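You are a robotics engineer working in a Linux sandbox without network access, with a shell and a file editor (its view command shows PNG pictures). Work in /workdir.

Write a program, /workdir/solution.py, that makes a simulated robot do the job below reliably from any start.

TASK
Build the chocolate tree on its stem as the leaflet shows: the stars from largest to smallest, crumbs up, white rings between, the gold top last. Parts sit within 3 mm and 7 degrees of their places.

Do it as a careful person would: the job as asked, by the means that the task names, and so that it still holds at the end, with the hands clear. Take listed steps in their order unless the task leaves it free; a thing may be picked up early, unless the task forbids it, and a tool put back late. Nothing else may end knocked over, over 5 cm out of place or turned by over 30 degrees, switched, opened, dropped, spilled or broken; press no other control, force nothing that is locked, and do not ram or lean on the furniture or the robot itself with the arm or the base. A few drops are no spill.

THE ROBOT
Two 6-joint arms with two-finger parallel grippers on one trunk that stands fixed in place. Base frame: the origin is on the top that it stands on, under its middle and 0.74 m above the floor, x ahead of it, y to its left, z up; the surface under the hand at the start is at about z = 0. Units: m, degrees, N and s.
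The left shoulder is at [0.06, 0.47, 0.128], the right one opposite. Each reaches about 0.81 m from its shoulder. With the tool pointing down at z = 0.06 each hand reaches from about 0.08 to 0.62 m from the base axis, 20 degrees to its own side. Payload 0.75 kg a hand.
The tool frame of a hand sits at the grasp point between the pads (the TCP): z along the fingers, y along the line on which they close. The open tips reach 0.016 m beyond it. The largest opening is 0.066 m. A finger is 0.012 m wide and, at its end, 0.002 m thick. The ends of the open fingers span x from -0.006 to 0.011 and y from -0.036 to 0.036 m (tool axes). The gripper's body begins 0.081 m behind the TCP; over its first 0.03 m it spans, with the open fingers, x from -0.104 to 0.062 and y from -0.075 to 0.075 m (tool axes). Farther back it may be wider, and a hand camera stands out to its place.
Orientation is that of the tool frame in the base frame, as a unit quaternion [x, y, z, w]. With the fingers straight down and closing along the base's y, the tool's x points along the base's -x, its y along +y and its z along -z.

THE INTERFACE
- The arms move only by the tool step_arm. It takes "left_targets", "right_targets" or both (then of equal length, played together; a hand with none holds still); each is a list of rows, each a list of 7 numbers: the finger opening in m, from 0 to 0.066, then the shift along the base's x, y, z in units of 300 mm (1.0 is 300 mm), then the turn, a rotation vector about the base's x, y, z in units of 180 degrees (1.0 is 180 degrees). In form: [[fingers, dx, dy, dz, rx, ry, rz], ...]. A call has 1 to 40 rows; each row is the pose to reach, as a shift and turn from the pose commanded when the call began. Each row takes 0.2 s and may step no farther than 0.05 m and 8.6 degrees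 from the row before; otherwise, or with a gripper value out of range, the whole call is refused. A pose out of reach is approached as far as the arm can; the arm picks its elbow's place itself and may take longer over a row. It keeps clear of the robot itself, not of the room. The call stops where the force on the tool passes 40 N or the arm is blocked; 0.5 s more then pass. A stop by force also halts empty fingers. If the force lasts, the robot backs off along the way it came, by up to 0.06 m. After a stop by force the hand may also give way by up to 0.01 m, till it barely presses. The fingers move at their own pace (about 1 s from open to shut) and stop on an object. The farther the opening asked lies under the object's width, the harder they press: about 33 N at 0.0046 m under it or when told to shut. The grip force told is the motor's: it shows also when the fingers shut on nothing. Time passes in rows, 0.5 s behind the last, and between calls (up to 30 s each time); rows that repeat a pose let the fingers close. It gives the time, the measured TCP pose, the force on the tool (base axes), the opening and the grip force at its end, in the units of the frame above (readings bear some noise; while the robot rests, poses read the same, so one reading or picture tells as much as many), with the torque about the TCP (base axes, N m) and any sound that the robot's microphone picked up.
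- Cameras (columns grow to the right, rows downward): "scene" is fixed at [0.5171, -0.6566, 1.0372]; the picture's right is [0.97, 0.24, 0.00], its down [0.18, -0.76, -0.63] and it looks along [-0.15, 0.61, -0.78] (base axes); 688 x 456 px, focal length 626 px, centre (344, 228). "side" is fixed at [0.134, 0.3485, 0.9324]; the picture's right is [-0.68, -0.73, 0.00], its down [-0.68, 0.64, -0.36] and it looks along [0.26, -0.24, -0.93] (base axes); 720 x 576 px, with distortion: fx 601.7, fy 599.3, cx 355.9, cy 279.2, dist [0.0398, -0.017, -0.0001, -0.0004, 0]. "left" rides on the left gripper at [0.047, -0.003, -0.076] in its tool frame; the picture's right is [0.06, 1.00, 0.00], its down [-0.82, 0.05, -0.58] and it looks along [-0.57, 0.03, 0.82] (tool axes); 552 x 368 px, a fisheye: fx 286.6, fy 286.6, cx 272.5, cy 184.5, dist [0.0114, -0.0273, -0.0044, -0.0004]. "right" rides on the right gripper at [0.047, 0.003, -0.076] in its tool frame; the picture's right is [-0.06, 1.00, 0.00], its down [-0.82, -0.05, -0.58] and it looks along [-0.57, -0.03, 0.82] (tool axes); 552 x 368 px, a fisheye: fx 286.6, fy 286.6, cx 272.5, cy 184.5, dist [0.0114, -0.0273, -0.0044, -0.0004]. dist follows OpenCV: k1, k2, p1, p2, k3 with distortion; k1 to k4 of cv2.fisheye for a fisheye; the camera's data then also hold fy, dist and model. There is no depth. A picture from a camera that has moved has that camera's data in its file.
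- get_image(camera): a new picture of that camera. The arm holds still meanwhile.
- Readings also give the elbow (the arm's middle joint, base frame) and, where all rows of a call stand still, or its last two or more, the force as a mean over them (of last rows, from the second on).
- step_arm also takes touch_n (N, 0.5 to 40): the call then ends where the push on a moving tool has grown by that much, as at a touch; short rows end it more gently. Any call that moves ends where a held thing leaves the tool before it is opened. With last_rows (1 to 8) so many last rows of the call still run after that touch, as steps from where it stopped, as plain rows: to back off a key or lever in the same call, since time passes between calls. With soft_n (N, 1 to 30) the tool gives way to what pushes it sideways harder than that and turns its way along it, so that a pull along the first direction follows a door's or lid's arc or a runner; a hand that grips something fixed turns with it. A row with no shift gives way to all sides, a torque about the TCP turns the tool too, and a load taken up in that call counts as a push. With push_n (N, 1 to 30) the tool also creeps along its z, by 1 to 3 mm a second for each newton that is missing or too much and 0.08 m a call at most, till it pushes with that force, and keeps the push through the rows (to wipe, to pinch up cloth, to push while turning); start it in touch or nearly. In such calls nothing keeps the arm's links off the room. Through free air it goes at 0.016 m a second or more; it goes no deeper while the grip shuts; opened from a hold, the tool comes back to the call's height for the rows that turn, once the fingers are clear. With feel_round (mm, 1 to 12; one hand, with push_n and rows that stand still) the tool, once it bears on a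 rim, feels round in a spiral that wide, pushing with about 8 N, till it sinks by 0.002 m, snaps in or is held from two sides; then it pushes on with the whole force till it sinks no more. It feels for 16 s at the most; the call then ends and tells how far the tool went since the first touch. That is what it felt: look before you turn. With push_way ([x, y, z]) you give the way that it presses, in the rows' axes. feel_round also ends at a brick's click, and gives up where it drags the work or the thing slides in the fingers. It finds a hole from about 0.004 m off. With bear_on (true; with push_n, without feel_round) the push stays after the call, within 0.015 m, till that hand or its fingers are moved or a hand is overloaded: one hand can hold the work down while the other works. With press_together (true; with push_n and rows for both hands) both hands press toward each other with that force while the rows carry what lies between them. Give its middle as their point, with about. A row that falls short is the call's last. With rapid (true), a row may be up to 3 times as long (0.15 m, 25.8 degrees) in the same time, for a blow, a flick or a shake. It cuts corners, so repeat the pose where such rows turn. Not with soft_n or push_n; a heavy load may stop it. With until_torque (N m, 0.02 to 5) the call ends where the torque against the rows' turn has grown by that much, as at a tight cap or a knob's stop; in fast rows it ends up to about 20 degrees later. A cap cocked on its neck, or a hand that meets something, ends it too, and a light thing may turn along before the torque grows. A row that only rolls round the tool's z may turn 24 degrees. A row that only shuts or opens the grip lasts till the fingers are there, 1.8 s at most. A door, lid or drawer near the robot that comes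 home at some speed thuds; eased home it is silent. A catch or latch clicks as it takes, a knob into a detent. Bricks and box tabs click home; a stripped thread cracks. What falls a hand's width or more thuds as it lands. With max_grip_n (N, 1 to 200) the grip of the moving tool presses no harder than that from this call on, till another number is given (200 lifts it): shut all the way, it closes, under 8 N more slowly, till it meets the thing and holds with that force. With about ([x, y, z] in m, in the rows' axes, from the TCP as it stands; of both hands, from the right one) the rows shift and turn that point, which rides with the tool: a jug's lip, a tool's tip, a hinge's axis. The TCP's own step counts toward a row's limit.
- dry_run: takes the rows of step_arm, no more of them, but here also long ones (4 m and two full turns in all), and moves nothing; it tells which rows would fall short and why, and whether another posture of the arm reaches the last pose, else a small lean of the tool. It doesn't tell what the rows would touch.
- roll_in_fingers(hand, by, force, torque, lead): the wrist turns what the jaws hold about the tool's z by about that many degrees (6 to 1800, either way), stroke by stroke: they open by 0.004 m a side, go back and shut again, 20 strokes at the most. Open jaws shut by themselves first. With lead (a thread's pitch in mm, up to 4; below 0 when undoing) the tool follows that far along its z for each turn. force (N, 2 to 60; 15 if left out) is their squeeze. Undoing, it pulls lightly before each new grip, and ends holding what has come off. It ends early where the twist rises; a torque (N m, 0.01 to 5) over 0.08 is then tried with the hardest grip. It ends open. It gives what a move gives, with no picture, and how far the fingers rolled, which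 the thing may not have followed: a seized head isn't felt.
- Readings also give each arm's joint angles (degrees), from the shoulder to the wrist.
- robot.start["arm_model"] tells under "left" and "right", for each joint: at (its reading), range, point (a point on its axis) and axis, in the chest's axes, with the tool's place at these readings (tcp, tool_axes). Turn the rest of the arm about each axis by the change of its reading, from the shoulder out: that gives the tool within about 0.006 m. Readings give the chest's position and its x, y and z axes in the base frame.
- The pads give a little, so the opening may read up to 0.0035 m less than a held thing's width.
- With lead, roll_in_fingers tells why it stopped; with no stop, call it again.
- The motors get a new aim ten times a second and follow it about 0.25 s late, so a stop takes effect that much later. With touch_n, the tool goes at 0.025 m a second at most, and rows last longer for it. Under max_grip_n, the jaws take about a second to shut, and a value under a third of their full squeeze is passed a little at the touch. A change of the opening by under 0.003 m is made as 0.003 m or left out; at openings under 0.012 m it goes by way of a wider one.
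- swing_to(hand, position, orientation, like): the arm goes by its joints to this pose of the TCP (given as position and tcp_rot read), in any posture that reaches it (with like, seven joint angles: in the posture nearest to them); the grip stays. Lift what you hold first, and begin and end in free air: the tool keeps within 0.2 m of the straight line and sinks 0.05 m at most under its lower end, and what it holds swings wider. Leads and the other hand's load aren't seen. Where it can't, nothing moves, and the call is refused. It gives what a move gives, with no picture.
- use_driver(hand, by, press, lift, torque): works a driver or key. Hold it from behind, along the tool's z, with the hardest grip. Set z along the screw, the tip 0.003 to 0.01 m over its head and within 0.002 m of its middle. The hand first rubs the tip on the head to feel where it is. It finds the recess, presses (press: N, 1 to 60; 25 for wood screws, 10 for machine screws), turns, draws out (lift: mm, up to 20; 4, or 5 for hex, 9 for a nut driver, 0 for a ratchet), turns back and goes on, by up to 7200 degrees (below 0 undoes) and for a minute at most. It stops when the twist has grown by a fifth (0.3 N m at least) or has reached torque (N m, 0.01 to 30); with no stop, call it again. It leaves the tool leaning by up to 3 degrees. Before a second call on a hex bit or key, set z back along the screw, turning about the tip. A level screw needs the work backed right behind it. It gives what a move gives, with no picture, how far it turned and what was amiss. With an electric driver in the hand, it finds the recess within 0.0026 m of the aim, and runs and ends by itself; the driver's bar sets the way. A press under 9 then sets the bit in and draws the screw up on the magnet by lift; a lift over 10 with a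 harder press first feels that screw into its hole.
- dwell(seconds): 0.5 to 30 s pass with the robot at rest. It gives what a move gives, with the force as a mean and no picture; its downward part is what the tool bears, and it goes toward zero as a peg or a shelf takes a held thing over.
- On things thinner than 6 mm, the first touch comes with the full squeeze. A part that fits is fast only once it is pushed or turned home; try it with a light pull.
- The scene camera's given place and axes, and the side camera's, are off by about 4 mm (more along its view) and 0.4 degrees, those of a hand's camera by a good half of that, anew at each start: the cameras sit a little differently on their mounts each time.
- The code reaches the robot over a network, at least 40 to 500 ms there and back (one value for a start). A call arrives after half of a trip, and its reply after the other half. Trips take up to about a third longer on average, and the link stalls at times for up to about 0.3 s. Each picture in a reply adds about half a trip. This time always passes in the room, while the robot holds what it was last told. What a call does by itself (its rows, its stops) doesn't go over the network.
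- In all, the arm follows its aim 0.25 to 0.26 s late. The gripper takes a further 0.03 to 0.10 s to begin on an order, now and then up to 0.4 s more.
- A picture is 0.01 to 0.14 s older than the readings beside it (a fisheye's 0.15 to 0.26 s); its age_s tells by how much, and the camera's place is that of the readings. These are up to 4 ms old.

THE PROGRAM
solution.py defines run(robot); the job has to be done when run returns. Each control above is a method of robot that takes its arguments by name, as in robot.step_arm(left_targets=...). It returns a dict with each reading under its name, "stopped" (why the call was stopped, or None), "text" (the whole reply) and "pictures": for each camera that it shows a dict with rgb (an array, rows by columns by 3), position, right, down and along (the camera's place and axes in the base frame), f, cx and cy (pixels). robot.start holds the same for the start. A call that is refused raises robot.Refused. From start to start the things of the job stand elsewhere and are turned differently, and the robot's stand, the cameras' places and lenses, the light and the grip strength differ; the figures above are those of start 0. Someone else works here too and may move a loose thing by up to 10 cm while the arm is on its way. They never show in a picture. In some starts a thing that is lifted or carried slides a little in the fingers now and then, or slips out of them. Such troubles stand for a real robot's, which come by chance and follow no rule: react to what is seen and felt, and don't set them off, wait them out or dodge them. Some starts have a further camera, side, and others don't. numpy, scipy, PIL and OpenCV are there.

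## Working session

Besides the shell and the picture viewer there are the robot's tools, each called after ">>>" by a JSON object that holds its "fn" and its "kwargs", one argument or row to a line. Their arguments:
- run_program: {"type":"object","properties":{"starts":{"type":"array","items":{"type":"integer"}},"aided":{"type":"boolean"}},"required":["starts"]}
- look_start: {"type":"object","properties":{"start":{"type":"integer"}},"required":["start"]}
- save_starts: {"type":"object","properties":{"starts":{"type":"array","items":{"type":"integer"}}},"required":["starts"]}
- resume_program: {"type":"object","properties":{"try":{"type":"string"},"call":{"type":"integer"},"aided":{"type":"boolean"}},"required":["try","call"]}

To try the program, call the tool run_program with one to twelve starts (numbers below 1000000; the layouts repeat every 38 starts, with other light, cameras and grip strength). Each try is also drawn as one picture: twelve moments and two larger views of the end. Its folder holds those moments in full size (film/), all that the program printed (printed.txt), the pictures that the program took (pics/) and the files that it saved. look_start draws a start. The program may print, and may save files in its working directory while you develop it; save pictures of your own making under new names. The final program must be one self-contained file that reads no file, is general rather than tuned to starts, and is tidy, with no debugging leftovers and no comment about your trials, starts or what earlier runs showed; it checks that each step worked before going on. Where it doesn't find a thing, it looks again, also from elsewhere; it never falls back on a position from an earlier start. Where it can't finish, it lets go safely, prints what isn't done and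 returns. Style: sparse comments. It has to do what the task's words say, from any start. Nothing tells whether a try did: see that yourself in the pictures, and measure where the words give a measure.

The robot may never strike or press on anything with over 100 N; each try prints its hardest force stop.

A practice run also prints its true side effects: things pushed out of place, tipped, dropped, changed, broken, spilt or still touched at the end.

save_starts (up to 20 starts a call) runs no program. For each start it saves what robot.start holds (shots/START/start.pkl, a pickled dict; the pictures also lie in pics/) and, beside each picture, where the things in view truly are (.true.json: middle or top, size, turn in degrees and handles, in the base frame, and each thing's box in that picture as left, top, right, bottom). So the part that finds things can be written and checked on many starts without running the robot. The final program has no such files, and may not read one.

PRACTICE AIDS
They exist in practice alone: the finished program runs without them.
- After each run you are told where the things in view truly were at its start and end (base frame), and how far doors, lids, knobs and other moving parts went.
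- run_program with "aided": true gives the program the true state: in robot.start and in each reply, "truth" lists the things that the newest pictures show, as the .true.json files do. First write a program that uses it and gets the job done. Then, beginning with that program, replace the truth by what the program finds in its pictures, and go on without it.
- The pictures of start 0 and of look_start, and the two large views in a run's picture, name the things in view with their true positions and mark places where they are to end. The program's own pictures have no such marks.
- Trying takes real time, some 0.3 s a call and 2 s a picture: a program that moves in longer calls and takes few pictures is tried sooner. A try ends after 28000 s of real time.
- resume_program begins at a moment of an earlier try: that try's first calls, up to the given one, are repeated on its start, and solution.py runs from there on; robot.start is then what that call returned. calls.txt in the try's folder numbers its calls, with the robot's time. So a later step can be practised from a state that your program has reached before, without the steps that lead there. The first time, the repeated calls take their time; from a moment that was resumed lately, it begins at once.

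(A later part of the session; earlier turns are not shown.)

```bash
cd /workdir; sed -n 980,1470p solution.py
```

```text
            view.stand_at(view.tool)
        return found

    def learn_offsets(self, views):
        """Looks at the stem from all round, adding to the views. False if it seems to have moved meanwhile."""
        if not self.sightings(views):
            views += self.look_further()
        seen = self.sightings(views)
        if not seen:
            raise Trouble('the stem is nowhere to be seen')
        self.tree.pose, _ = calibrate(seen)
        for arm in self.arms:
            middle = self.tree.pose[:3, 3] + (0, 0, .03)
            found = self.look_from(arm, [arm.watching(middle, arm.heading + swing * DEG, tilt, height)
                                         for swing, tilt, height in ROUND_THE_STEM])
            seen += self.sightings(found)
            views += found
        self.tree.pose, agreed = calibrate(seen)
        for arm, view in views:
            view.stand_at(arm.chain(view.joints + arm.offsets)[0])
        return agreed

    def get_bearings(self):
        for _ in range(3):
            views = [view for arm in reversed(self.arms) for view in self.learn_mount(arm)]
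            if self.learn_offsets(views):
                break
        if not self.map_leaflet(views):
            views += self.look_further()
            self.map_leaflet(views)
        self.map_parts(views)
        self.oriented = True

    def map_leaflet(self, views):
        T = find_leaflet([view for _, view in views])
        if T is not None:
            self.leaflet = moved(T, LEAFLET_BULK)
            self.fixed = Obstacles(TRUNK_AND_SHOULDERS + self.leaflet)
        return T is not None

    def holder(self):
        return next((arm for arm in self.arms if arm.held), None)

    def wanted(self):
        """The kinds that should lie on the table."""
        return [kind for kind, _ in ORDER[len(self.tree.stack) + bool(self.holder()):]]

    def parts_in(self, view, middle, half, expected=None):
        found = find_parts(view, list(dict.fromkeys(self.wanted())), middle, half, self.tree_pieces(), expected)
        return [thing for thing in found if apart(thing.pose, self.tree.pose) > .04
                and self.fixed.room(thing.pose[None, :3, 3] + (0, 0, .02)) > 0]

    def map_parts(self, views):
        """Lets the views vote on where the loose parts are. True if they show all of them well."""
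        def same(a, b):
            return a.kind.name == b.kind.name and apart(a.pose, b.pose) < .018

        def votes(group):
            doubt = 1 + 9 * sum(same(group[0], ghost) for ghost in self.ghosts)
            return sum(thing.score - .55 for thing in group) / doubt

        groups = []
        for thing in [thing for _, view in views for thing in self.parts_in(view, view.eye, .36)]:
            group = next((group for group in groups if same(group[0], thing)), None)
            if group:
                group.append(thing)
            else:
                groups.append([thing])
        self.loose, names, sure = [], [kind.name for kind in self.wanted()], True
        for group in sorted(groups, key=votes, reverse=True):
            best = max(group, key=lambda thing: (votes([t for t in group if t.kind is thing.kind]), thing.score))
            if best.kind.name in names and all(apart(best.pose, other.pose) > .02 for other in self.loose):
                names.remove(best.kind.name)
                self.loose.append(best)
                sure = sure and votes(group) > .28
        return sure and not names

    def look_closely(self, arm, target):
        """Brings the map up to date around the target. True if things lie about as it had them."""
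        pairs = [(new, old) for new in self.parts_in(arm.look(), target.pose[:3, 3], .18, target)
                 for old in self.loose if new.kind.name == old.kind.name and apart(new.pose, old.pose) < .13]
        matched, same = [], True
        for new, old in sorted(pairs, key=lambda pair: apart(pair[0].pose, pair[1].pose)):
            away, twisted = apart(new.pose, old.pose), yaw_of(inv(new.pose) @ old.pose)
            if new in matched or old in matched or new.score < (.6 if old is target and away < .03 else .8):
                continue
            matched += [new, old]
            turned = wrap(twisted, new.kind.period) if new.kind.period else 0
            same &= away < .025 and (old is not target or new.kind is old.kind and abs(turned) < 15 * DEG)
            old.kind, old.pose = new.kind, new.pose @ turn(z=twisted - turned)
        if target not in matched:
            self.ghosts.append(target)
            raise Trouble(f'the {target.kind.name} is no longer in its place')
        return same

    def survey(self):
        """Finds the stem and the loose parts anew."""
        views = []
        for further in (False, True):
            views += self.look_further() if further else [
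                view for arm in self.arms for view in self.look_from(arm, self.lookouts(arm))]
            seen = self.sightings(views)
            if seen:
                _, _, T = min(seen, key=lambda sighting: apart(sighting[1].tool, sighting[2]))
                self.tree.pose = flat(*T[:2, 3], yaw_of(T))
                self.map_leaflet(views)
                if self.map_parts(views):
                    return
        if not seen:
            raise Trouble('the stem is nowhere to be seen')

    # ---- planning

    def easiest(self, arm, frame, period, grasp, opening, rise, obstacles):
        """The least cost of a grasp at this frame and of lifting from there, and the frame's turn for that."""
        best, points = (np.inf, 0.0), gripper_points(opening)
        tools = [(angle, frame @ turn(z=angle) @ grasp) for angle in np.arange(0, 359 * DEG, period or 20 * DEG)]
        for roll, angle, T in sorted((abs(arm.heading_of(T) - arm.bearing(T)), angle, T) for angle, T in tools):
            if (roll / (100 * DEG)) ** 2 > min(best[0], 2.3):
                break
            lift = (arm.lifted(T, CRUISE) - T)[:3, 3]
            room = min(obstacles.room(apply(T, points) + t * lift) for t in (0, .1, .25, .5))
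            cost = (max(0, .025 - room) / .008) ** 2
            cost += 2 * sum(norm(gap(T, other) / spread(25, 25, 25, 6, 6, 25)) < 1 for other in self.failed)
            if room > 0 and cost + (roll / (100 * DEG)) ** 2 < best[0] and obstacles.room(arm.forearm(T)) > .05:
                best = min(best, (cost + max(arm.strain(T), arm.strain(shift(z=rise) @ T)), angle))
        return best

    def onto_stem(self, arm, kind, grip, grasp):
        seat = self.tree.pose @ self.tree.seat()
        if not grip.threads or lowest(inv(grasp)) > self.tree.height() + .024:
            return np.inf, 0.0
        rise = STEM_TIP + .025 - seat[2, 3]
        cost, angle = self.easiest(arm, seat, kind.period, grasp, grip.opening, rise, self.fixed)
        return cost if cost < 8 else np.inf, angle

    def onto_table(self, arm, kind, grip, grasp, spot, obstacles):
        """The cost of setting a part down at this spot, right way up, and its pose as it is let go."""
        release, period = (tipped(kind, grip, grasp), 0) if kind.fallen else (np.eye(4), kind.period)
        cost, angle = self.easiest(arm, spot, period, release @ grasp, grip.opening, .05, obstacles)
        return cost, spot @ turn(z=angle) @ release

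    def best_plan(self, thing, obstacles, spot=None):
        """The easiest way to take the thing to the stem, or to a spot on the table."""
        kind, best = thing.kind, Plan(np.inf)
        for arm, grip in product(self.arms, kind.grips):
            for rank, tilt in enumerate(grip.tilts):
                grasp, release = grasp_of(grip, tilt), None
                palm_over_stem = spot is None and tilt > 0 and not grip.pinch[0]
                cost = 3 * kind.grips.index(grip) + rank * (2 if kind.fallen else 1 if palm_over_stem else .5)
                if cost < best.cost and spot is None:
                    cost += self.onto_stem(arm, kind, grip, grasp)[0]
                elif cost < best.cost:
                    place, release = self.onto_table(arm, kind, grip, grasp, spot, obstacles)
                    cost += place
                if cost < best.cost:
                    pick, pick_turn = self.easiest(arm, thing.pose, kind.period, grasp, grip.opening, .07, obstacles)
                    best = cheapest([best, Plan(cost + pick, arm, thing, grip, grasp, pick_turn, release)])
        return best

    def free_spots(self, kind, obstacles):
        """Clear places on the table, those first that both arms reach best."""
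        spots, rim = [], lathe([(0, .005), (kind.radius / 2, .005), (kind.radius, .005)], 12)
        for x, y in product(np.arange(.11, .46, .02), np.arange(-.3, .31, .02)):
            room = obstacles.room(rim + (x, y, 0))
            far = max(norm(arm.pivots[0, :2] - (x, y)) for arm in self.arms)
            if room > .02:
                spots.append((far + 2 * max(0, .05 - room) + max(0, .15 - apart(shift(x, y), self.tree.pose)), x, y))
        chosen = []
        for _, x, y in sorted(spots):
            if all(apart(shift(x, y), other) > .05 for other in chosen):
                chosen.append(shift(x, y))
        return [T @ turn(z=sum(arm.bearing(T) for arm in self.arms) / 2 + 90 * DEG) for T in chosen]

    def relay_plans(self, thing, kind):
        """An arm sets the thing down, right way up, where it can be taken to the stem with more ease."""
        obstacles = self.obstacles(thing)
        for spot in self.free_spots(kind, obstacles)[:16 if thing.kind.fallen else 4]:
            plan = self.best_plan(thing, obstacles, spot)
            if np.isfinite(plan.cost):
                plan.cost += self.best_plan(Thing(kind, spot), obstacles).cost + 2.5
                yield plan

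    def plan(self, kind):
        things = [thing for thing in self.loose if thing.kind.name == kind.name]
        if not things:
            raise Trouble(f'the {kind.name} is nowhere to be seen')
        best = cheapest(self.best_plan(thing, self.obstacles(thing)) for thing in things)
        if best.cost > 2.5:
            best = cheapest([best, *(plan for thing in things for plan in self.relay_plans(thing, kind))])
        if not np.isfinite(best.cost):
            raise Trouble(f'the {kind.name} is out of reach')
        return best

    # ---- picking up and putting down

    def take_hold(self, plan, frame, others):
        arm, kind, grip = plan.arm, plan.thing.kind, plan.grip
        hover = shift(*frame[:3, 2] * (kind.height - grip.pinch[2] + .010))
        lean = 3 if lean_of(frame) > 3 * DEG else .3
        arm.move(shift(z=.015) @ hover @ frame @ plan.grasp)
        for attempt in range(5):
            arm.settle(hover @ frame @ plan.grasp, 2)
            fit = arm.look().fit(kind.pieces, frame, spread(4, 4, 3, lean, lean, 4 if kind.period else .01), 12, others)
            if fit.score < .5:
                raise Trouble(f'the {kind.name} is no longer in its place')
            frame = fit.pose
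            off = gap(arm.tool, hover @ frame @ plan.grasp)
            if abs(off[2]) > .012:
                raise Trouble(f'the hand does not get down to the {kind.name}')
            if norm(off[:2]) < .0012 + .0003 * attempt and norm(off[3:]) < (1.2 + lean) * DEG:
                break
        arm.set_jaws(grip.opening)
        if not arm.sink(FINGERTIP, apply(frame, np.array(grip.pinch)), .001):
            raise Trouble(f'the hand does not get down to the {kind.name}')
        arm.held, arm.grip = Thing(kind, inv(arm.tool) @ frame), grip
        arm.set_jaws(0.0)
        if not arm.holds():
            raise Trouble(f'the fingers did not close on the {kind.name}')

    def pick(self, plan):
        """False if a close look calls for a new plan."""
        arm, thing = plan.arm, plan.thing
        self.use(arm)
        arm.jaws, self.aim = OPEN, thing.pose @ turn(z=plan.pick_turn) @ plan.grasp
        self.travel(arm, shift(z=.07) @ self.aim)
        if not self.look_closely(arm, thing):
            return False
        beside = self.tree_pieces() if apart(thing.pose, self.tree.pose) < STAND.radius + thing.kind.radius else []
        self.take_hold(plan, thing.pose @ turn(z=plan.pick_turn), beside)
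        self.loose.remove(thing)
        self.tries = 0
        arm.move(shift(z=.04) @ arm.tool, pace=.012)
        self.see_held(arm, arm.look(), spread(2, 2, 1, 1, 1, 3))
        return True

    def see_held(self, arm, view, sigma, others=()):
        """Follows the held part, which may have slid or swung between the fingers. False if it has lost track."""
        if not arm.holds():
            raise Trouble(f'the {arm.held.kind.name} slipped out of the fingers')
        pinch, former = shift(*arm.grip.pinch), view.tool @ arm.held.pose
        pieces, guess = moved(inv(pinch), arm.held.kind.pieces), former @ pinch
        fit = view.fit(pieces, guess, sigma, 8, others)
        if fit.score < .75:
            changes = SLIDES if fit.score > .45 else SLIDES + SWINGS
            best = max((view.fit(pieces, guess @ T, spread(4, .5, 3, .5, 6, .5), 14, others) for T in changes),
                       key=lambda other: other.score)
            # Distance shows too faintly to believe in a slide along the line of sight.
            believable = (norm(gap(former, best.pose @ inv(pinch))[:3]) < .002
                          or view.drift(pieces, guess, best.pose, others) > 2)
            if believable and best.score > max(.7, fit.score + .15) and best.points > .6 * fit.points:
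                fit = best
        if fit.score > .55:
            arm.held.pose = inv(view.tool) @ fit.pose @ inv(pinch)
        return fit.score > .4

    def put_down(self, arm, release):
        part = arm.held
        self.aim = release @ inv(part.pose)
        self.travel(arm, shift(z=.025) @ self.aim)
        if not part.kind.fallen:
            self.see_held(arm, arm.look(), FIRM)
        arm.sink(part.pose[:3, 3], release[:3, 3], .0015)
        T = arm.tool @ part.pose
        if T[2, 3] > release[2, 3] + .012:
            raise Trouble(f'the {part.kind.name} does not get down to the table')
        place = apply(arm.tool, FINGERTIP) if part.kind.fallen else T[:3, 3]
        arm.let_go(OPEN if part.kind.fallen else None)
        self.loose.append(Thing(self.wanted()[0], flat(*place[:2], yaw_of(T))))
        arm.move(shift(z=.05) @ arm.tool, pace=.01)

    def set_aside(self, arm):
        """Sets the held part down level or, if it has swung too far for that, as it hangs."""
        part, obstacles = arm.held, self.obstacles()
        for kind in (part.kind, replace(part.kind, fallen=True)):
            options = [self.onto_table(arm, kind, arm.grip, inv(part.pose), spot, obstacles)
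                       for spot in self.free_spots(kind, obstacles)[:16]]
            cost, release = min(options, key=lambda option: option[0], default=(np.inf, None))
            if np.isfinite(cost):
                part.kind = kind
                return self.put_down(arm, release)
        raise Trouble(f'there is no room to set the {part.kind.name} down')

    # ---- on the stem

    def see_tree(self, arm, sigma=spread(3, 3, 2, .07, .07, 1), reach=8):
        """Updates the tree's pose, taken to be upright, and returns the held part's in the tree's frame."""
        view = arm.look()
        part = Thing(arm.held.kind, inv(self.tree.pose) @ view.tool @ arm.held.pose)
        pieces = self.tree.pieces(part)
        fit = view.fit(pieces, upright(self.tree.pose), sigma, reach, arm.load(view))
        if fit.score > .5:
            self.tree.pose = fit.pose
        elif part.pose[2, 3] > STEM_TIP - .005:
            raise Trouble('the stem is no longer in its place')
        mirrors_the_chocolate = part.kind is TOP and part.pose[2, 3] < STEM_TIP
        if not mirrors_the_chocolate and not self.see_held(arm, view, FIRM, moved(self.tree.pose, pieces)):
            raise Trouble(f'the {part.kind.name} has shifted in the fingers')
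        return inv(self.tree.pose) @ arm.tool @ arm.held.pose

    def thread(self, arm, place_turn):
        kind, yaw = arm.held.kind, yaw_of(self.tree.seat()) + place_turn

        def over(height, back=0.0):
            return self.tree.pose @ flat(0, 0, yaw, height) @ shift(x=-back) @ inv(arm.held.pose)

        self.use(arm)
        self.aim = over(self.tree.height())
        self.travel(arm, over(STEM_TIP + .03, .05 + arm.grip.pinch[0]))
        self.see_tree(arm, spread(15, 15, 10, .07, .07, 4), 20)
        arm.move(over(STEM_TIP + .02), pace=.012)
        for attempt in range(7):
            arm.settle(over(STEM_TIP + .008), 3)
            part = self.see_tree(arm)
            if norm(part[:2, 3]) < .0012 + .0002 * attempt and norm(rotvec(turn(z=-yaw) @ part)) < 1.5 * DEG:
                break
        if norm(part[:2, 3]) > .0025:
            raise Trouble(f'the {kind.name} does not come to rest over the stem')
        self.slide_down(arm)
        self.leave_stem(arm)

    def slide_down(self, arm):
        """Follows the stem down, but not so far aside as to drag the plate along."""
        entry = self.tree.pose
        first, bottom = STEM_TIP - .010, max(self.tree.height() + .0015, lowest(arm.held.pose))
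        for height in np.linspace(first, bottom, 2 + int((first - bottom) / .025)):
            straight, seen = (apply(T, np.array([0, 0, height])) for T in (entry, self.tree.pose))
            goal = straight + np.clip(seen - straight, -.003, .003)
            arm.sink(arm.held.pose[:3, 3], goal, .001 if height == bottom else .004)
            part = self.see_tree(arm)
            if part[2, 3] > min(height + .012, STEM_TIP - .003):
                raise Trouble(f'the {arm.held.kind.name} does not go down the stem')

    def leave_stem(self, arm):
        arm.let_go()
        arm.move(shift(z=STEM_TIP + .012 + arm.grip.pinch[2] - apply(arm.tool, FINGERTIP)[2]) @ arm.tool, pace=.012)

    def measure(self, view, parts, part):
        """Finds how a part sits among the other parts on the stem. False if it is not there."""
        others = moved(self.tree.pose, self.tree.pieces(part, [other for other in parts if other is not part]))
        fits = []
        for angle in np.arange(0, part.kind.period - DEG, 15 * DEG) if part.kind.period else [0]:
            fits.append(view.fit(part.kind.pieces, self.tree.pose @ part.pose @ turn(z=angle),
                                 spread(.5, .5, 2, 1, 1, 6 if part.kind.period else .01), 8, others))
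            if fits[0].score > .8:
                break
        fit = max(fits, key=lambda other: other.score)
        if fit.score > .55:
            part.pose = flat(0, 0, yaw_of(inv(self.tree.pose) @ fit.pose), part.pose[2, 3])
        return fit.score > .55

    def see_stack(self, arm, parts):
        self.use(arm)
        arm.jaws = OPEN
        self.travel(arm, arm.watching(self.tree.pose[:3, 3] + (0, 0, .05), arm.bearing(self.tree.pose), 15, CRUISE))
        view = arm.look()
        fit = view.fit(self.tree.pieces(parts[-1], parts[:-1]), self.tree.pose, spread(8, 8, 5, 1, 1, 3), 14,
                       moved(self.tree.pose, parts[-1].pieces()))
        if fit.score < .5:
            raise Trouble('the stem is no longer in its place')
        self.tree.pose = fit.pose
        there = self.measure(view, parts, parts[-1])
        for part in parts[:-1]:
            if part.kind.period:
                self.measure(view, parts, part)
        return there

    def inspect(self, arm):
        """Looks whether the next part is on the stem, and if so adds it to the stack."""
        parts = [*self.tree.stack, Thing(ORDER[len(self.tree.stack)][0], self.tree.seat())]
        if self.see_stack(arm, parts):
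            self.tree.stack, self.failed = parts, []
        return self.tree.stack is parts

    def straighten(self, part, error):
        """Turns a part on the stem back by its error."""
        frame, kind, plans = self.tree.pose @ part.pose, part.kind, []
        grip = kind.grips[0]
        for arm, (rank, tilt) in product(self.arms, enumerate((*grip.tilts, 30))):
            grasp = grasp_of(grip, tilt)
            if lowest(inv(grasp)) < part.pose[2, 3]:
                cost, angle = self.easiest(arm, frame, kind.period, grasp, grip.opening, .07, self.fixed)
                plans.append(Plan(cost + rank, arm, part, grip, grasp, angle))
        plan = cheapest(plans)
        if not np.isfinite(plan.cost):
            raise Trouble(f'the {kind.name} is out of reach')
        arm = plan.arm
        self.see_stack(arm, self.tree.stack)
        frame = self.tree.pose @ part.pose @ turn(z=plan.pick_turn)
        self.aim = frame @ plan.grasp
        self.travel(arm, shift(z=.05) @ self.aim)
        self.take_hold(plan, frame, moved(self.tree.pose, self.tree.pieces(part, [
            other for other in self.tree.stack if other is not part])))
        arm.held, start = None, arm.tool
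        axis = shift(*(start @ inv(plan.grasp))[:3, 3])
        turns = [shift(z=.001) @ axis @ turn(z=-error * share) @ inv(axis) for share in (.25, .5, .75, 1)]
        arm.move(*(T @ start for T in turns), pace=.004)
        self.leave_stem(arm)
        part.pose = part.pose @ turn(z=-error)
        self.see_stack(arm, self.tree.stack)

    # ---- step by step

    def advance(self):
        """Takes the next part a stage further: to the stem, or to a better place on the table."""
        arm = self.holder()
        if arm is None:
            plan = self.plan(self.wanted()[0])
            arm = plan.arm
            if not self.pick(plan):
                return
            if plan.release is not None:
                return self.put_down(arm, plan.release)
        kind = arm.held.kind
        cost, place_turn = self.onto_stem(arm, kind, arm.grip, inv(arm.held.pose))
        if self.tries >= 2 or not np.isfinite(cost):
            return self.set_aside(arm)
        self.tries += 1
        self.thread(arm, place_turn)
        if not self.inspect(arm):
            raise Trouble(f'the {kind.name} is not in its place on the stem')

    def lift_hands(self):
        for arm in self.arms:
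            if arm.jaws == 0 and not arm.holds():
                arm.let_go()
            arm.move(arm.lifted(arm.tool, STEM_TIP + .01), arm.lifted(arm.tool, CRUISE + .025), pace=.012)
            if not arm.holds():
                arm.let_go(OPEN)

    def recover(self):
        """Lifts the hands clear and takes stock."""
        if self.aim is not None:
            self.failed.append(self.aim)
            self.aim = None
        self.lift_hands()
        if not self.oriented:
            return
        self.survey()
        if len(self.loose) < len(self.wanted()) and not self.holder():
            self.inspect(min(self.arms, key=lambda arm: apart(shift(*arm.pivots[0]), self.tree.pose)))

    def build(self):
        """Returns the trouble that ended the work, if any."""
        trouble, steps, straightened = None, [], []
        while steps.count(len(self.tree.stack)) < PATIENCE:
            steps.append(len(self.tree.stack))
            try:
                if trouble:
                    self.recover()
                    trouble = None
                askew = [(part, error) for part, error in self.tree.askew(4 * DEG)
                         if part in self.tree.stack[-2:] and straightened.count(part) < 3]
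                if not self.oriented:
                    self.get_bearings()
                elif askew and not self.holder():
                    straightened.append(askew[-1][0])
                    self.straighten(*askew[-1])
                elif len(self.tree.stack) < len(ORDER):
                    self.advance()
                else:
                    break
            except Trouble as error:
                trouble = error
        return trouble

    def withdraw(self):
        """Sets down whatever is held and takes both hands out of the way."""
        for _ in range(3):
            try:
                self.lift_hands()
                if self.holder():
                    self.set_aside(self.holder())
                for arm in self.arms:
                    self.park(arm)
                return
            except Trouble as trouble:
                print(f'While withdrawing, {trouble}.')


def run(robot):
    builder = Builder(robot)
    trouble = builder.build()
    builder.withdraw()
    left = [kind.name for kind, _ in ORDER[len(builder.tree.stack):]]
    if left:
        print('Not on the stem:', ', '.join(left) + (f' ({trouble}).' if trouble else '.'))
    for part, error in builder.tree.askew(7 * DEG):
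        print(f'Not straight: the {part.kind.name} is turned by {error / DEG:.0f} degrees.')
```

```bash
cd /workdir/dev; cp ../solution.py final_026.py; rm -rf src_026; cp -r ../src src_026; md5sum final_026.py
```

```text
cdfd047cdd8fb903d30912e259c0f8c6  final_026.py
```

>>> {"fn": "run_program", "kwargs": {
  "starts": [190,191,192,193,194,195,196,197,198,199,200,201],
  "aided": false
}}

```text
start 190: the program ran to its end; ended at 1003 s after 513 calls; force stops 0; side effects: none; picture: runs/026_start190/film.png
truly, at the start (base frame, m): chocolate tree stem middle [0.334, 0.103, 0.073], turned -92.0 degrees; largest chocolate star middle [0.158, 0.239, 0.006], turned -74.0 degrees; white chocolate ring middle [0.467, 0.12, 0.006], turned -78.0 degrees; large chocolate star middle [0.165, 0.055, 0.006], turned 155.0 degrees; white chocolate ring middle [0.488, -0.016, 0.006], turned -180.0 degrees; medium chocolate star middle [0.305, 0.243, 0.006], turned -95.0 degrees; white chocolate ring middle [0.442, 0.26, 0.006], turned -66.0 degrees; small chocolate star middle [0.257, -0.141, 0.006], turned -74.0 degrees; white chocolate ring middle [0.467, -0.108, 0.006], turned -70.0 degrees; smallest chocolate star middle [0.32, 0.352, 0.006], turned -52.0 degrees; gold tree top middle [0.33, -0.125, 0.026], turned -111.0 degrees; tree leaflet middle [0.655, 0.187, 0.133], turned -90.0 degrees
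truly, at the end (base frame, m): chocolate tree stem middle [0.333, 0.103, 0.073], turned -92.0 degrees; largest chocolate star middle [0.334, 0.103, 0.036], turned -33.0 degrees; white chocolate ring middle [0.333, 0.104, 0.07], turned -92.0 degrees; large chocolate star middle [0.333, 0.104, 0.059], turned 178.0 degrees; white chocolate ring middle [0.333, 0.104, 0.116], turned 171.0 degrees; medium chocolate star middle [0.333, 0.104, 0.081], turned -92.0 degrees; white chocolate ring middle [0.333, 0.104, 0.047], turned -97.0 degrees; small chocolate star middle [0.333, 0.104, 0.104], turned 59.0 degrees; white chocolate ring middle [0.333, 0.104, 0.093], turned -21.0 degrees; smallest chocolate star middle [0.333, 0.103, 0.127], turned -32.0 degrees; gold tree top middle [0.333, 0.103, 0.158], turned -91.0 degrees

start 191: the program ran to its end; ended at 1145 s after 566 calls; force stops 0; side effects: none; picture: runs/026_start191/film.png
truly, at the start (base frame, m): chocolate tree stem middle [0.337, 0.15, 0.073], turned -98.0 degrees; largest chocolate star middle [0.248, 0.311, 0.006], turned -90.0 degrees; white chocolate ring middle [0.332, 0.263, 0.006], turned -107.0 degrees; large chocolate star middle [0.196, -0.012, 0.006], turned -68.0 degrees; white chocolate ring middle [0.437, 0.022, 0.006], turned -54.0 degrees; medium chocolate star middle [0.239, 0.445, 0.006], turned -87.0 degrees; white chocolate ring middle [0.36, 0.341, 0.006], turned 68.0 degrees; small chocolate star middle [0.184, -0.144, 0.006], turned 89.0 degrees; white chocolate ring middle [0.425, -0.042, 0.006], turned -85.0 degrees; smallest chocolate star middle [0.497, 0.321, 0.006], turned -9.0 degrees; gold tree top middle [0.478, -0.069, 0.026], turned -168.0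 degrees; tree leaflet middle [0.661, 0.229, 0.133], turned -89.0 degrees
truly, at the end (base frame, m): chocolate tree stem middle [0.336, 0.152, 0.073], turned -98.0 degrees; largest chocolate star middle [0.336, 0.151, 0.036], turned -98.0 degrees; white chocolate ring middle [0.336, 0.152, 0.07], turned 155.0 degrees; large chocolate star middle [0.336, 0.152, 0.059], turned -67.0 degrees; white chocolate ring middle [0.336, 0.152, 0.093], turned -51.0 degrees; medium chocolate star middle [0.336, 0.152, 0.081], turned -38.0 degrees; white chocolate ring middle [0.336, 0.152, 0.047], turned 48.0 degrees; small chocolate star middle [0.335, 0.152, 0.104], turned 113.0 degrees; white chocolate ring middle [0.335, 0.152, 0.116], turned -67.0 degrees; smallest chocolate star middle [0.336, 0.152, 0.127], turned 22.0 degrees; gold tree top middle [0.336, 0.152, 0.158], turned -98.0 degrees

start 192: the program ran to its end; ended at 930 s after 474 calls; force stops 0; side effects: none; picture: runs/026_start192/film.png
truly, at the start (base frame, m): chocolate tree stem middle [0.16, -0.004, 0.073], turned -79.0 degrees; largest chocolate star middle [0.131, 0.156, 0.006], turned -85.0 degrees; white chocolate ring middle [0.244, 0.151, 0.006], turned -95.0 degrees; large chocolate star middle [0.184, -0.165, 0.006], turned -70.0 degrees; white chocolate ring middle [0.311, -0.047, 0.006], turned -109.0 degrees; medium chocolate star middle [0.165, 0.301, 0.006], turned -43.0 degrees; white chocolate ring middle [0.302, 0.084, 0.006], turned 11.0 degrees; small chocolate star middle [0.191, -0.288, 0.006], turned -62.0 degrees; white chocolate ring middle [0.278, -0.243, 0.006], turned -67.0 degrees; smallest chocolate star middle [0.306, 0.275, 0.006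], turned -79.0 degrees; gold tree top middle [0.301, -0.305, 0.026], turned -63.0 degrees; tree leaflet middle [0.463, -0.024, 0.133], turned -85.0 degrees; pie dish middle [0.51, -0.53, 0.023], turned -90.0 degrees
truly, at the end (base frame, m): chocolate tree stem middle [0.159, -0.004, 0.073], turned -79.0 degrees; largest chocolate star middle [0.159, -0.004, 0.036], turned -80.0 degrees; white chocolate ring middle [0.159, -0.004, 0.047], turned -77.0 degrees; large chocolate star middle [0.159, -0.004, 0.059], turned -50.0 degrees; white chocolate ring middle [0.159, -0.005, 0.07], turned -129.0 degrees; medium chocolate star middle [0.159, -0.004, 0.081], turned -140.0 degrees; white chocolate ring middle [0.159, -0.004, 0.116], turned 49.0 degrees; small chocolate star middle [0.16, -0.004, 0.104], turned 11.0 degrees; white chocolate ring middle [0.159, -0.005, 0.093], turned -86.0 degrees; smallest chocolate star middle [0.159, -0.004, 0.127], turned -139.0 degrees; gold tree top middle [0.159, -0.004, 0.158], turned -80.0 degrees; cereal bowl middle [0.56, 0.51, 0.034], turned -90.0 degrees; pie dish middle [0.51, -0.53, 0.023], turned -90.0 degrees; tree leaflet middle [0.463, -0.024, 0.133], turned -85.0 degrees

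start 193: the program ran to its end; ended at 843 s after 448 calls; force stops 0; side effects: none; picture: runs/026_start193/film.png
truly, at the start (base frame, m): chocolate tree stem middle [0.219, -0.019, 0.073], turned -99.0 degrees; largest chocolate star middle [0.239, 0.133, 0.006], turned -94.0 degrees; white chocolate ring middle [0.344, 0.134, 0.006], turned 146.0 degrees; large chocolate star middle [0.236, -0.179, 0.006], turned -91.0 degrees; white chocolate ring middle [0.351, -0.067, 0.006], turned -64.0 degrees; medium chocolate star middle [0.161, 0.297, 0.006], turned -80.0 degrees; white chocolate ring middle [0.325, 0.205, 0.006], turned -107.0 degrees; small chocolate star middle [0.103, -0.314, 0.006], turned -65.0 degrees; white chocolate ring middle [0.378, -0.187, 0.006], turned -111.0 degrees; smallest chocolate star middle [0.279, 0.337, 0.006], turned -92.0 degrees; gold tree top middle [0.303, -0.31, 0.026], turned -110.0 degrees; tree leaflet middle [0.494, 0.07, 0.133], turned -87.0 degrees; pie dish middle [0.56, -0.53, 0.023], turned -90.0 degrees
truly, at the end (base frame, m): chocolate tree stem middle [0.219, -0.02, 0.073], turned -99.0 degrees; largest chocolate star middle [0.219, -0.02, 0.036], turned -99.0 degrees; white chocolate ring middle [0.218, -0.02, 0.093], turned 114.0 degrees; large chocolate star middle [0.218, -0.02, 0.059], turned -69.0 degrees; white chocolate ring middle [0.218, -0.02, 0.07], turned -123.0 degrees; medium chocolate star middle [0.219, -0.02, 0.081], turned -40.0 degrees; white chocolate ring middle [0.218, -0.02, 0.116], turned -105.0 degrees; small chocolate star middle [0.219, -0.02, 0.104], turned -9.0 degrees; white chocolate ring middle [0.219, -0.02, 0.047], turned -134.0 degrees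; smallest chocolate star middle [0.218, -0.019, 0.127], turned -159.0 degrees; gold tree top middle [0.218, -0.02, 0.158], turned -99.0 degrees

start 194: the program ran to its end; ended at 1172 s after 533 calls; force stops 0; side effects: none; picture: runs/026_start194/film.png
truly, at the start (base frame, m): chocolate tree stem middle [0.261, -0.062, 0.073], turned -98.0 degrees; largest chocolate star middle [0.17, 0.103, 0.006], turned -89.0 degrees; white chocolate ring middle [0.399, -0.045, 0.006], turned -99.0 degrees; large chocolate star middle [0.231, -0.224, 0.006], turned -53.0 degrees; white chocolate ring middle [0.389, -0.195, 0.006], turned -97.0 degrees; medium chocolate star middle [0.3, 0.155, 0.006], turned -84.0 degrees; white chocolate ring middle [0.384, 0.166, 0.006], turned -55.0 degrees; small chocolate star middle [0.235, -0.369, 0.006], turned -63.0 degrees; white chocolate ring middle [0.379, -0.268, 0.006], turned -64.0 degrees; smallest chocolate star middle [0.414, 0.258, 0.006], turned -160.0 degrees; gold tree top middle [0.338, -0.354, 0.026], turned 166.0 degrees; tree leaflet middle [0.584, -0.167, 0.133], turned -77.0 degrees
truly, at the end (base frame, m): chocolate tree stem middle [0.26, -0.063, 0.073], turned -98.0 degrees; largest chocolate star middle [0.26, -0.062, 0.036], turned -97.0 degrees; white chocolate ring middle [0.26, -0.063, 0.093], turned -116.0 degrees; large chocolate star middle [0.26, -0.063, 0.059], turned -68.0 degrees; white chocolate ring middle [0.26, -0.063, 0.07], turned -52.0 degrees; medium chocolate star middle [0.26, -0.063, 0.081], turned -159.0 degrees; white chocolate ring middle [0.26, -0.063, 0.116], turned -92.0 degrees; small chocolate star middle [0.26, -0.063, 0.104], turned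 -8.0 degrees; white chocolate ring middle [0.261, -0.062, 0.047], turned -44.0 degrees; smallest chocolate star middle [0.26, -0.062, 0.127], turned 142.0 degrees; gold tree top middle [0.26, -0.063, 0.158], turned -98.0 degrees; tree leaflet middle [0.584, -0.167, 0.133], turned -77.0 degrees

start 195: the program ran to its end; ended at 1196 s after 538 calls; force stops 0; side effects: none; picture: runs/026_start195/film.png
truly, at the start (base frame, m): chocolate tree stem middle [0.34, 0.046, 0.073], turned -89.0 degrees; largest chocolate star middle [0.25, 0.2, 0.006], turned -87.0 degrees; white chocolate ring middle [0.494, 0.045, 0.006], turned -100.0 degrees; large chocolate star middle [0.184, -0.073, 0.006], turned -84.0 degrees; white chocolate ring middle [0.334, -0.102, 0.006], turned -120.0 degrees; medium chocolate star middle [0.167, 0.354, 0.006], turned -34.0 degrees; white chocolate ring middle [0.357, 0.208, 0.006], turned 144.0 degrees; small chocolate star middle [0.281, -0.227, 0.006], turned -49.0 degrees; white chocolate ring middle [0.469, -0.056, 0.006], turned -63.0 degrees; smallest chocolate star middle [0.452, 0.379, 0.006], turned 23.0 degrees; gold tree top middle [0.443, -0.151, 0.026], turned -178.0 degrees; tree leaflet middle [0.631, -0.045, 0.133], turned -89.0 degrees
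truly, at the end (base frame, m): chocolate tree stem middle [0.34, 0.046, 0.073], turned -89.0 degrees; largest chocolate star middle [0.34, 0.046, 0.036], turned -89.0 degrees; white chocolate ring middle [0.34, 0.046, 0.093], turned -128.0 degrees; large chocolate star middle [0.341, 0.046, 0.059], turned -59.0 degrees; white chocolate ring middle [0.341, 0.046, 0.07], turned -89.0 degrees; medium chocolate star middle [0.341, 0.046, 0.081], turned 91.0 degrees; white chocolate ring middle [0.34, 0.046, 0.047], turned 137.0 degrees; small chocolate star middle [0.34, 0.045, 0.104], turned 1.0 degrees; white chocolate ring middle [0.341, 0.046, 0.116], turned -51.0 degrees; smallest chocolate star middle [0.34, 0.046, 0.127], turned -29.0 degrees; gold tree top middle [0.34, 0.046, 0.158], turned -88.0 degrees

start 196: the program ran to its end; ended at 1177 s after 596 calls; force stops 0; side effects: none; picture: runs/026_start196/film.png
truly, at the start (base frame, m): chocolate tree stem middle [0.237, 0.098, 0.073], turned -83.0 degrees; largest chocolate star middle [0.209, 0.262, 0.006], turned -91.0 degrees; white chocolate ring middle [0.405, 0.203, 0.006], turned 15.0 degrees; large chocolate star middle [0.197, -0.065, 0.006], turned -70.0 degrees; white chocolate ring middle [0.296, -0.023, 0.006], turned -114.0 degrees; medium chocolate star middle [0.213, 0.405, 0.006], turned -74.0 degrees; white chocolate ring middle [0.39, 0.262, 0.006], turned -121.0 degrees; small chocolate star middle [0.172, -0.209, 0.006], turned 161.0 degrees; white chocolate ring middle [0.305, -0.078, 0.006], turned -95.0 degrees; smallest chocolate star middle [0.325, 0.417, 0.006], turned -126.0 degrees; gold tree top middle [0.445, -0.12, 0.026], turned 104.0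 degrees; tree leaflet middle [0.611, 0.099, 0.133], turned -91.0 degrees
truly, at the end (base frame, m): chocolate tree stem middle [0.237, 0.098, 0.073], turned -83.0 degrees; largest chocolate star middle [0.237, 0.099, 0.036], turned -142.0 degrees; white chocolate ring middle [0.237, 0.098, 0.047], turned -12.0 degrees; large chocolate star middle [0.237, 0.099, 0.059], turned -52.0 degrees; white chocolate ring middle [0.236, 0.099, 0.093], turned -117.0 degrees; medium chocolate star middle [0.237, 0.099, 0.081], turned -22.0 degrees; white chocolate ring middle [0.237, 0.099, 0.07], turned -142.0 degrees; small chocolate star middle [0.237, 0.099, 0.104], turned 127.0 degrees; white chocolate ring middle [0.237, 0.098, 0.116], turned -58.0 degrees; smallest chocolate star middle [0.237, 0.098, 0.127], turned 157.0 degrees; gold tree top middle [0.236, 0.098, 0.158], turned 98.0 degrees; pie dish middle [0.56, -0.43, 0.023], turned -90.0 degrees

start 197: the program ran to its end; ended at 1328 s after 563 calls; force stops 0; side effects: none; picture: runs/026_start197/film.png
truly, at the start (base frame, m): chocolate tree stem middle [0.308, -0.062, 0.073], turned -82.0 degrees; largest chocolate star middle [0.182, 0.103, 0.006], turned -91.0 degrees; white chocolate ring middle [0.313, 0.12, 0.006], turned 19.0 degrees; large chocolate star middle [0.223, -0.215, 0.006], turned -66.0 degrees; white chocolate ring middle [0.337, -0.177, 0.006], turned -114.0 degrees; medium chocolate star middle [0.167, 0.249, 0.006], turned -36.0 degrees; white chocolate ring middle [0.405, 0.168, 0.006], turned -98.0 degrees; small chocolate star middle [0.171, -0.367, 0.006], turned -17.0 degrees; white chocolate ring middle [0.353, -0.286, 0.006], turned 59.0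 degrees; smallest chocolate star middle [0.345, 0.243, 0.006], turned -27.0 degrees; gold tree top middle [0.345, -0.358, 0.026], turned -78.0 degrees; tree leaflet middle [0.565, -0.017, 0.133], turned -94.0 degrees
truly, at the end (base frame, m): chocolate tree stem middle [0.307, -0.062, 0.073], turned -82.0 degrees; largest chocolate star middle [0.307, -0.062, 0.036], turned -82.0 degrees; white chocolate ring middle [0.307, -0.062, 0.093], turned -24.0 degrees; large chocolate star middle [0.307, -0.062, 0.059], turned -52.0 degrees; white chocolate ring middle [0.307, -0.063, 0.07], turned -38.0 degrees; medium chocolate star middle [0.307, -0.062, 0.081], turned -82.0 degrees; white chocolate ring middle [0.307, -0.062, 0.116], turned -168.0 degrees; small chocolate star middle [0.307, -0.062, 0.104], turned 66.0 degrees; white chocolate ring middle [0.307, -0.062, 0.047], turned 55.0 degrees; smallest chocolate star middle [0.307, -0.062, 0.127], turned -142.0 degrees; gold tree top middle [0.307, -0.062, 0.158], turned -83.0 degrees

start 198: the program ran to its end; ended at 1129 s after 517 calls; force stops 0; side effects: none; picture: runs/026_start198/film.png
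truly, at the start (base frame, m): chocolate tree stem middle [0.3, 0.04, 0.073], turned -90.0 degrees; largest chocolate star middle [0.152, 0.081, 0.006], turned -89.0 degrees; white chocolate ring middle [0.294, 0.167, 0.006], turned -64.0 degrees; large chocolate star middle [0.241, -0.107, 0.006], turned -36.0 degrees; white chocolate ring middle [0.388, -0.076, 0.006], turned -114.0 degrees; medium chocolate star middle [0.174, 0.24, 0.006], turned 90.0 degrees; white chocolate ring middle [0.372, 0.271, 0.006], turned -101.0 degrees; small chocolate star middle [0.258, -0.297, 0.006], turned -67.0 degrees; white chocolate ring middle [0.356, -0.153, 0.006], turned -100.0 degrees; smallest chocolate star middle [0.42, 0.347, 0.006], turned -10.0 degrees; gold tree top middle [0.441, -0.167, 0.026], turned 16.0 degrees; tree leaflet middle [0.553, 0.085, 0.133], turned -87.0 degrees
truly, at the end (base frame, m): chocolate tree stem middle [0.3, 0.04, 0.073], turned -90.0 degrees; largest chocolate star middle [0.3, 0.04, 0.036], turned -90.0 degrees; white chocolate ring middle [0.3, 0.04, 0.07], turned -95.0 degrees; large chocolate star middle [0.3, 0.04, 0.059], turned 0.0 degrees; white chocolate ring middle [0.3, 0.04, 0.093], turned -85.0 degrees; medium chocolate star middle [0.3, 0.04, 0.081], turned 150.0 degrees; white chocolate ring middle [0.3, 0.04, 0.047], turned -132.0 degrees; small chocolate star middle [0.3, 0.04, 0.104], turned -120.0 degrees; white chocolate ring middle [0.3, 0.04, 0.116], turned -50.0 degrees; smallest chocolate star middle [0.3, 0.04, 0.127], turned -30.0 degrees; gold tree top middle [0.3, 0.04, 0.158], turned 88.0 degrees

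start 199: the program ran to its end; ended at 1012 s after 443 calls; force stops 0; side effects: none; picture: runs/026_start199/film.png
truly, at the start (base frame, m): chocolate tree stem middle [0.267, -0.008, 0.073], turned -91.0 degrees; largest chocolate star middle [0.189, 0.136, 0.006], turned -92.0 degrees; white chocolate ring middle [0.374, 0.025, 0.006], turned -57.0 degrees; large chocolate star middle [0.203, -0.154, 0.006], turned -100.0 degrees; white chocolate ring middle [0.333, -0.118, 0.006], turned -100.0 degrees; medium chocolate star middle [0.214, 0.264, 0.006], turned -76.0 degrees; white chocolate ring middle [0.308, 0.12, 0.006], turned -98.0 degrees; small chocolate star middle [0.098, -0.301, 0.006], turned -23.0 degrees; white chocolate ring middle [0.368, -0.197, 0.006], turned -110.0 degrees; smallest chocolate star middle [0.334, 0.316, 0.006], turned -30.0 degrees; gold tree top middle [0.372, -0.259, 0.026], turned 161.0 degrees; tree leaflet middle [0.532, 0.1, 0.133], turned -89.0 degrees; pie dish middle [0.56, -0.53, 0.023], turned -90.0 degrees
truly, at the end (base frame, m): chocolate tree stem middle [0.267, -0.008, 0.073], turned -91.0 degrees; largest chocolate star middle [0.267, -0.008, 0.036], turned -92.0 degrees; white chocolate ring middle [0.267, -0.008, 0.116], turned -28.0 degrees; large chocolate star middle [0.266, -0.008, 0.059], turned -122.0 degrees; white chocolate ring middle [0.267, -0.008, 0.07], turned -133.0 degrees; medium chocolate star middle [0.266, -0.008, 0.081], turned -92.0 degrees; white chocolate ring middle [0.267, -0.008, 0.093], turned -111.0 degrees; small chocolate star middle [0.266, -0.008, 0.104], turned -62.0 degrees; white chocolate ring middle [0.266, -0.008, 0.047], turned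 -120.0 degrees; smallest chocolate star middle [0.267, -0.008, 0.127], turned -91.0 degrees; gold tree top middle [0.266, -0.008, 0.158], turned -91.0 degrees

start 200: the program ran to its end; ended at 1048 s after 547 calls; force stops 0; side effects: none; picture: runs/026_start200/film.png
truly, at the start (base frame, m): chocolate tree stem middle [0.277, 0.132, 0.073], turned -86.0 degrees; largest chocolate star middle [0.231, 0.28, 0.006], turned 97.0 degrees; white chocolate ring middle [0.333, 0.232, 0.006], turned -90.0 degrees; large chocolate star middle [0.208, -0.038, 0.006], turned -46.0 degrees; white chocolate ring middle [0.407, 0.14, 0.006], turned 24.0 degrees; medium chocolate star middle [0.254, 0.41, 0.006], turned -82.0 degrees; white chocolate ring middle [0.386, 0.209, 0.006], turned 43.0 degrees; small chocolate star middle [0.209, -0.18, 0.006], turned 111.0 degrees; white chocolate ring middle [0.354, -0.073, 0.006], turned -87.0 degrees; smallest chocolate star middle [0.377, 0.399, 0.006], turned -69.0 degrees; gold tree top middle [0.324, -0.014, 0.026], turned -103.0 degrees; tree leaflet middle [0.579, 0.149, 0.133], turned -84.0 degrees
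truly, at the end (base frame, m): chocolate tree stem middle [0.277, 0.132, 0.073], turned -86.0 degrees; largest chocolate star middle [0.277, 0.132, 0.036], turned 33.0 degrees; white chocolate ring middle [0.277, 0.132, 0.116], turned -83.0 degrees; large chocolate star middle [0.277, 0.132, 0.059], turned -56.0 degrees; white chocolate ring middle [0.277, 0.132, 0.07], turned 17.0 degrees; medium chocolate star middle [0.277, 0.132, 0.081], turned -87.0 degrees; white chocolate ring middle [0.277, 0.132, 0.047], turned 12.0 degrees; small chocolate star middle [0.277, 0.132, 0.104], turned 123.0 degrees; white chocolate ring middle [0.277, 0.131, 0.093], turned 8.0 degrees; smallest chocolate star middle [0.277, 0.131, 0.127], turned -87.0 degrees; gold tree top middle [0.277, 0.131, 0.158], turned -86.0 degrees

start 201: the program ran to its end; ended at 1034 s after 445 calls; force stops 0; side effects: none; picture: runs/026_start201/film.png
truly, at the start (base frame, m): chocolate tree stem middle [0.2, -0.007, 0.073], turned -95.0 degrees; largest chocolate star middle [0.115, 0.16, 0.006], turned -168.0 degrees; white chocolate ring middle [0.332, 0.109, 0.006], turned -41.0 degrees; large chocolate star middle [0.159, -0.148, 0.006], turned -86.0 degrees; white chocolate ring middle [0.341, -0.05, 0.006], turned -56.0 degrees; medium chocolate star middle [0.165, 0.314, 0.006], turned -59.0 degrees; white chocolate ring middle [0.254, 0.204, 0.006], turned -89.0 degrees; small chocolate star middle [0.104, -0.277, 0.006], turned -125.0 degrees; white chocolate ring middle [0.311, -0.124, 0.006], turned -152.0 degrees; smallest chocolate star middle [0.318, 0.272, 0.006], turned -48.0 degrees; gold tree top middle [0.237, -0.252, 0.026], turned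 43.0 degrees; tree leaflet middle [0.504, 0.049, 0.133], turned -81.0 degrees
truly, at the end (base frame, m): chocolate tree stem middle [0.2, -0.006, 0.073], turned -95.0 degrees; largest chocolate star middle [0.2, -0.006, 0.036], turned -155.0 degrees; white chocolate ring middle [0.2, -0.006, 0.116], turned -57.0 degrees; large chocolate star middle [0.2, -0.006, 0.059], turned -124.0 degrees; white chocolate ring middle [0.2, -0.006, 0.047], turned -89.0 degrees; medium chocolate star middle [0.2, -0.006, 0.081], turned -34.0 degrees; white chocolate ring middle [0.2, -0.005, 0.093], turned -103.0 degrees; small chocolate star middle [0.2, -0.006, 0.104], turned -64.0 degrees; white chocolate ring middle [0.2, -0.006, 0.07], turned -169.0 degrees; smallest chocolate star middle [0.2, -0.006, 0.127], turned -94.0 degrees; gold tree top middle [0.2, -0.006, 0.158], turned 86.0 degrees; cereal bowl middle [0.56, 0.51, 0.034], turned -90.0 degrees; pie dish middle [0.51, -0.53, 0.023], turned -90.0 degrees
```

```bash
cd /workdir/dev; cat fin.py; echo ------; cat why.py; echo ------; python3 fin.py 026; cat ../runs/026_start*/printed.txt
```

```text
"""For final-build runs: the views after each star went on, and the times of surveys."""
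import sys,glob,json,cv2,numpy as np
rows=[]
for d in sorted(glob.glob(f'/workdir/runs/{sys.argv[1]}_start*')):
    calls=[l.split() for l in open(d+'/calls.txt') if l.split() and l.split()[0].isdigit()]
    imgs=[(int(c[0]),float(c[1])) for c in calls if c[3]=='get_image']
    files=sorted((f for f in glob.glob(d+'/pics/*.png') if not f.split('/')[-1].startswith('000_')),key=lambda f:int(f.split('/')[-1].split('_')[0]))
    J=[json.load(open(f[:-3]+'json')) for f in files]
    def hit(j):
        r=np.array(j['along'])*np.cos(.262)-np.array(j['down'])*np.sin(.262); p=np.array(j['position']); return (p+r*(.05-p[2])/r[2])[:2],p[2],j['along'][2]
    h0,z0,a0=hit(J[-1])
    Z=[j['position'][2] for j in J]
    sel=[k for k in range(20,len(J)) if .265<Z[k]<.325 and Z[k-1]<Z[k]-.01 and Z[k-1]<Z[k-2]-.001 and Z[k-2]<Z[k-3]+.004 and Z[k-3]<.33 and imgs[k][1]-imgs[k-1][1]<25]
    high=[k for k,j in enumerate(J) if j['position'][2]>.35 and imgs[k][1]>190]
    surveys=[imgs[k] for k in high if k-1 not in high]
    print(d[-12:],'pics',len(files),len(imgs),'stack views',len(sel),'surveys at',surveys)
    row=[]
    for k in sel[:10:2]:
        im=cv2.imread(files[k]); x,y=276,122; r=78
        im=cv2.resize(im[y-r:y+r,x-r:x+r],(200,200),interpolation=cv2.INTER_CUBIC); im=np.uint8(255*(im/255.)**.6)
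        cv2.putText(im,d.split('start')[1]+' %d'%imgs[k][0],(2,14),0,.5,(0,255,255),1); row.append(im)
    while len(row)<5: row.append(row[0]*0)
    rows.append(np.hstack(row))
while len(rows)%2: rows.append(rows[0]*0)
h=len(rows)//2
cv2.imwrite('v.jpg',np.hstack([np.vstack(rows[:h]),np.vstack(rows[h:])]),[1,92])
------
"""The hand pictures just before each survey of final-build runs."""
import sys,glob,json,cv2,numpy as np
rows=[]; W=330
for d in sorted(glob.glob(f'/workdir/runs/{sys.argv[1]}_start*')):
    calls=[l.split() for l in open(d+'/calls.txt') if l.split() and l.split()[0].isdigit()]
    imgs=[(int(c[0]),float(c[1])) for c in calls if c[3]=='get_image']
    files=sorted((f for f in glob.glob(d+'/pics/*.png') if not f.split('/')[-1].startswith('000_')),key=lambda f:int(f.split('/')[-1].split('_')[0]))
    Z=[json.load(open(f[:-3]+'json'))['position'][2] for f in files]
    high=[k for k,z in enumerate(Z) if z>.35 and imgs[k][1]>190]
    for k in high:
        if k-1 in high: continue
        e=k
        while e in high: e+=1
        row=[]
        for j in [k-4,k-3,k-2,k-1,k,min(e,len(Z)-1)]:
            im=cv2.resize(cv2.imread(files[j]),(W,W*2//3),interpolation=cv2.INTER_AREA); im=np.uint8(255*(im/255.)**.75)
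            cv2.putText(im,f'{d.split("start")[1]} c{imgs[j][0]} {imgs[j][1]:.0f}s {files[j].split("_")[-1][0]}',(2,14),0,.5,(0,255,255),1,cv2.LINE_AA); row.append(im)
        rows.append(np.hstack(row))
print(len(rows)); cv2.imwrite('v.jpg',np.vstack(rows),[1,88])
------
026_start190 pics 129 129 stack views 11 surveys at []
026_start191 pics 142 142 stack views 11 surveys at [(442, 889.0)]
026_start192 pics 125 125 stack views 11 surveys at []
026_start193 pics 121 121 stack views 11 surveys at []
026_start194 pics 139 139 stack views 11 surveys at [(123, 317.9)]
026_start195 pics 139 139 stack views 11 surveys at []
026_start196 pics 151 151 stack views 11 surveys at [(281, 550.4)]
026_start197 pics 145 145 stack views 10 surveys at [(79, 250.3)]
026_start198 pics 130 130 stack views 11 surveys at []
026_start199 pics 118 118 stack views 10 surveys at []
026_start200 pics 142 142 stack views 11 surveys at [(288, 554.5)]
026_start201 pics 120 120 stack views 10 surveys at []
```

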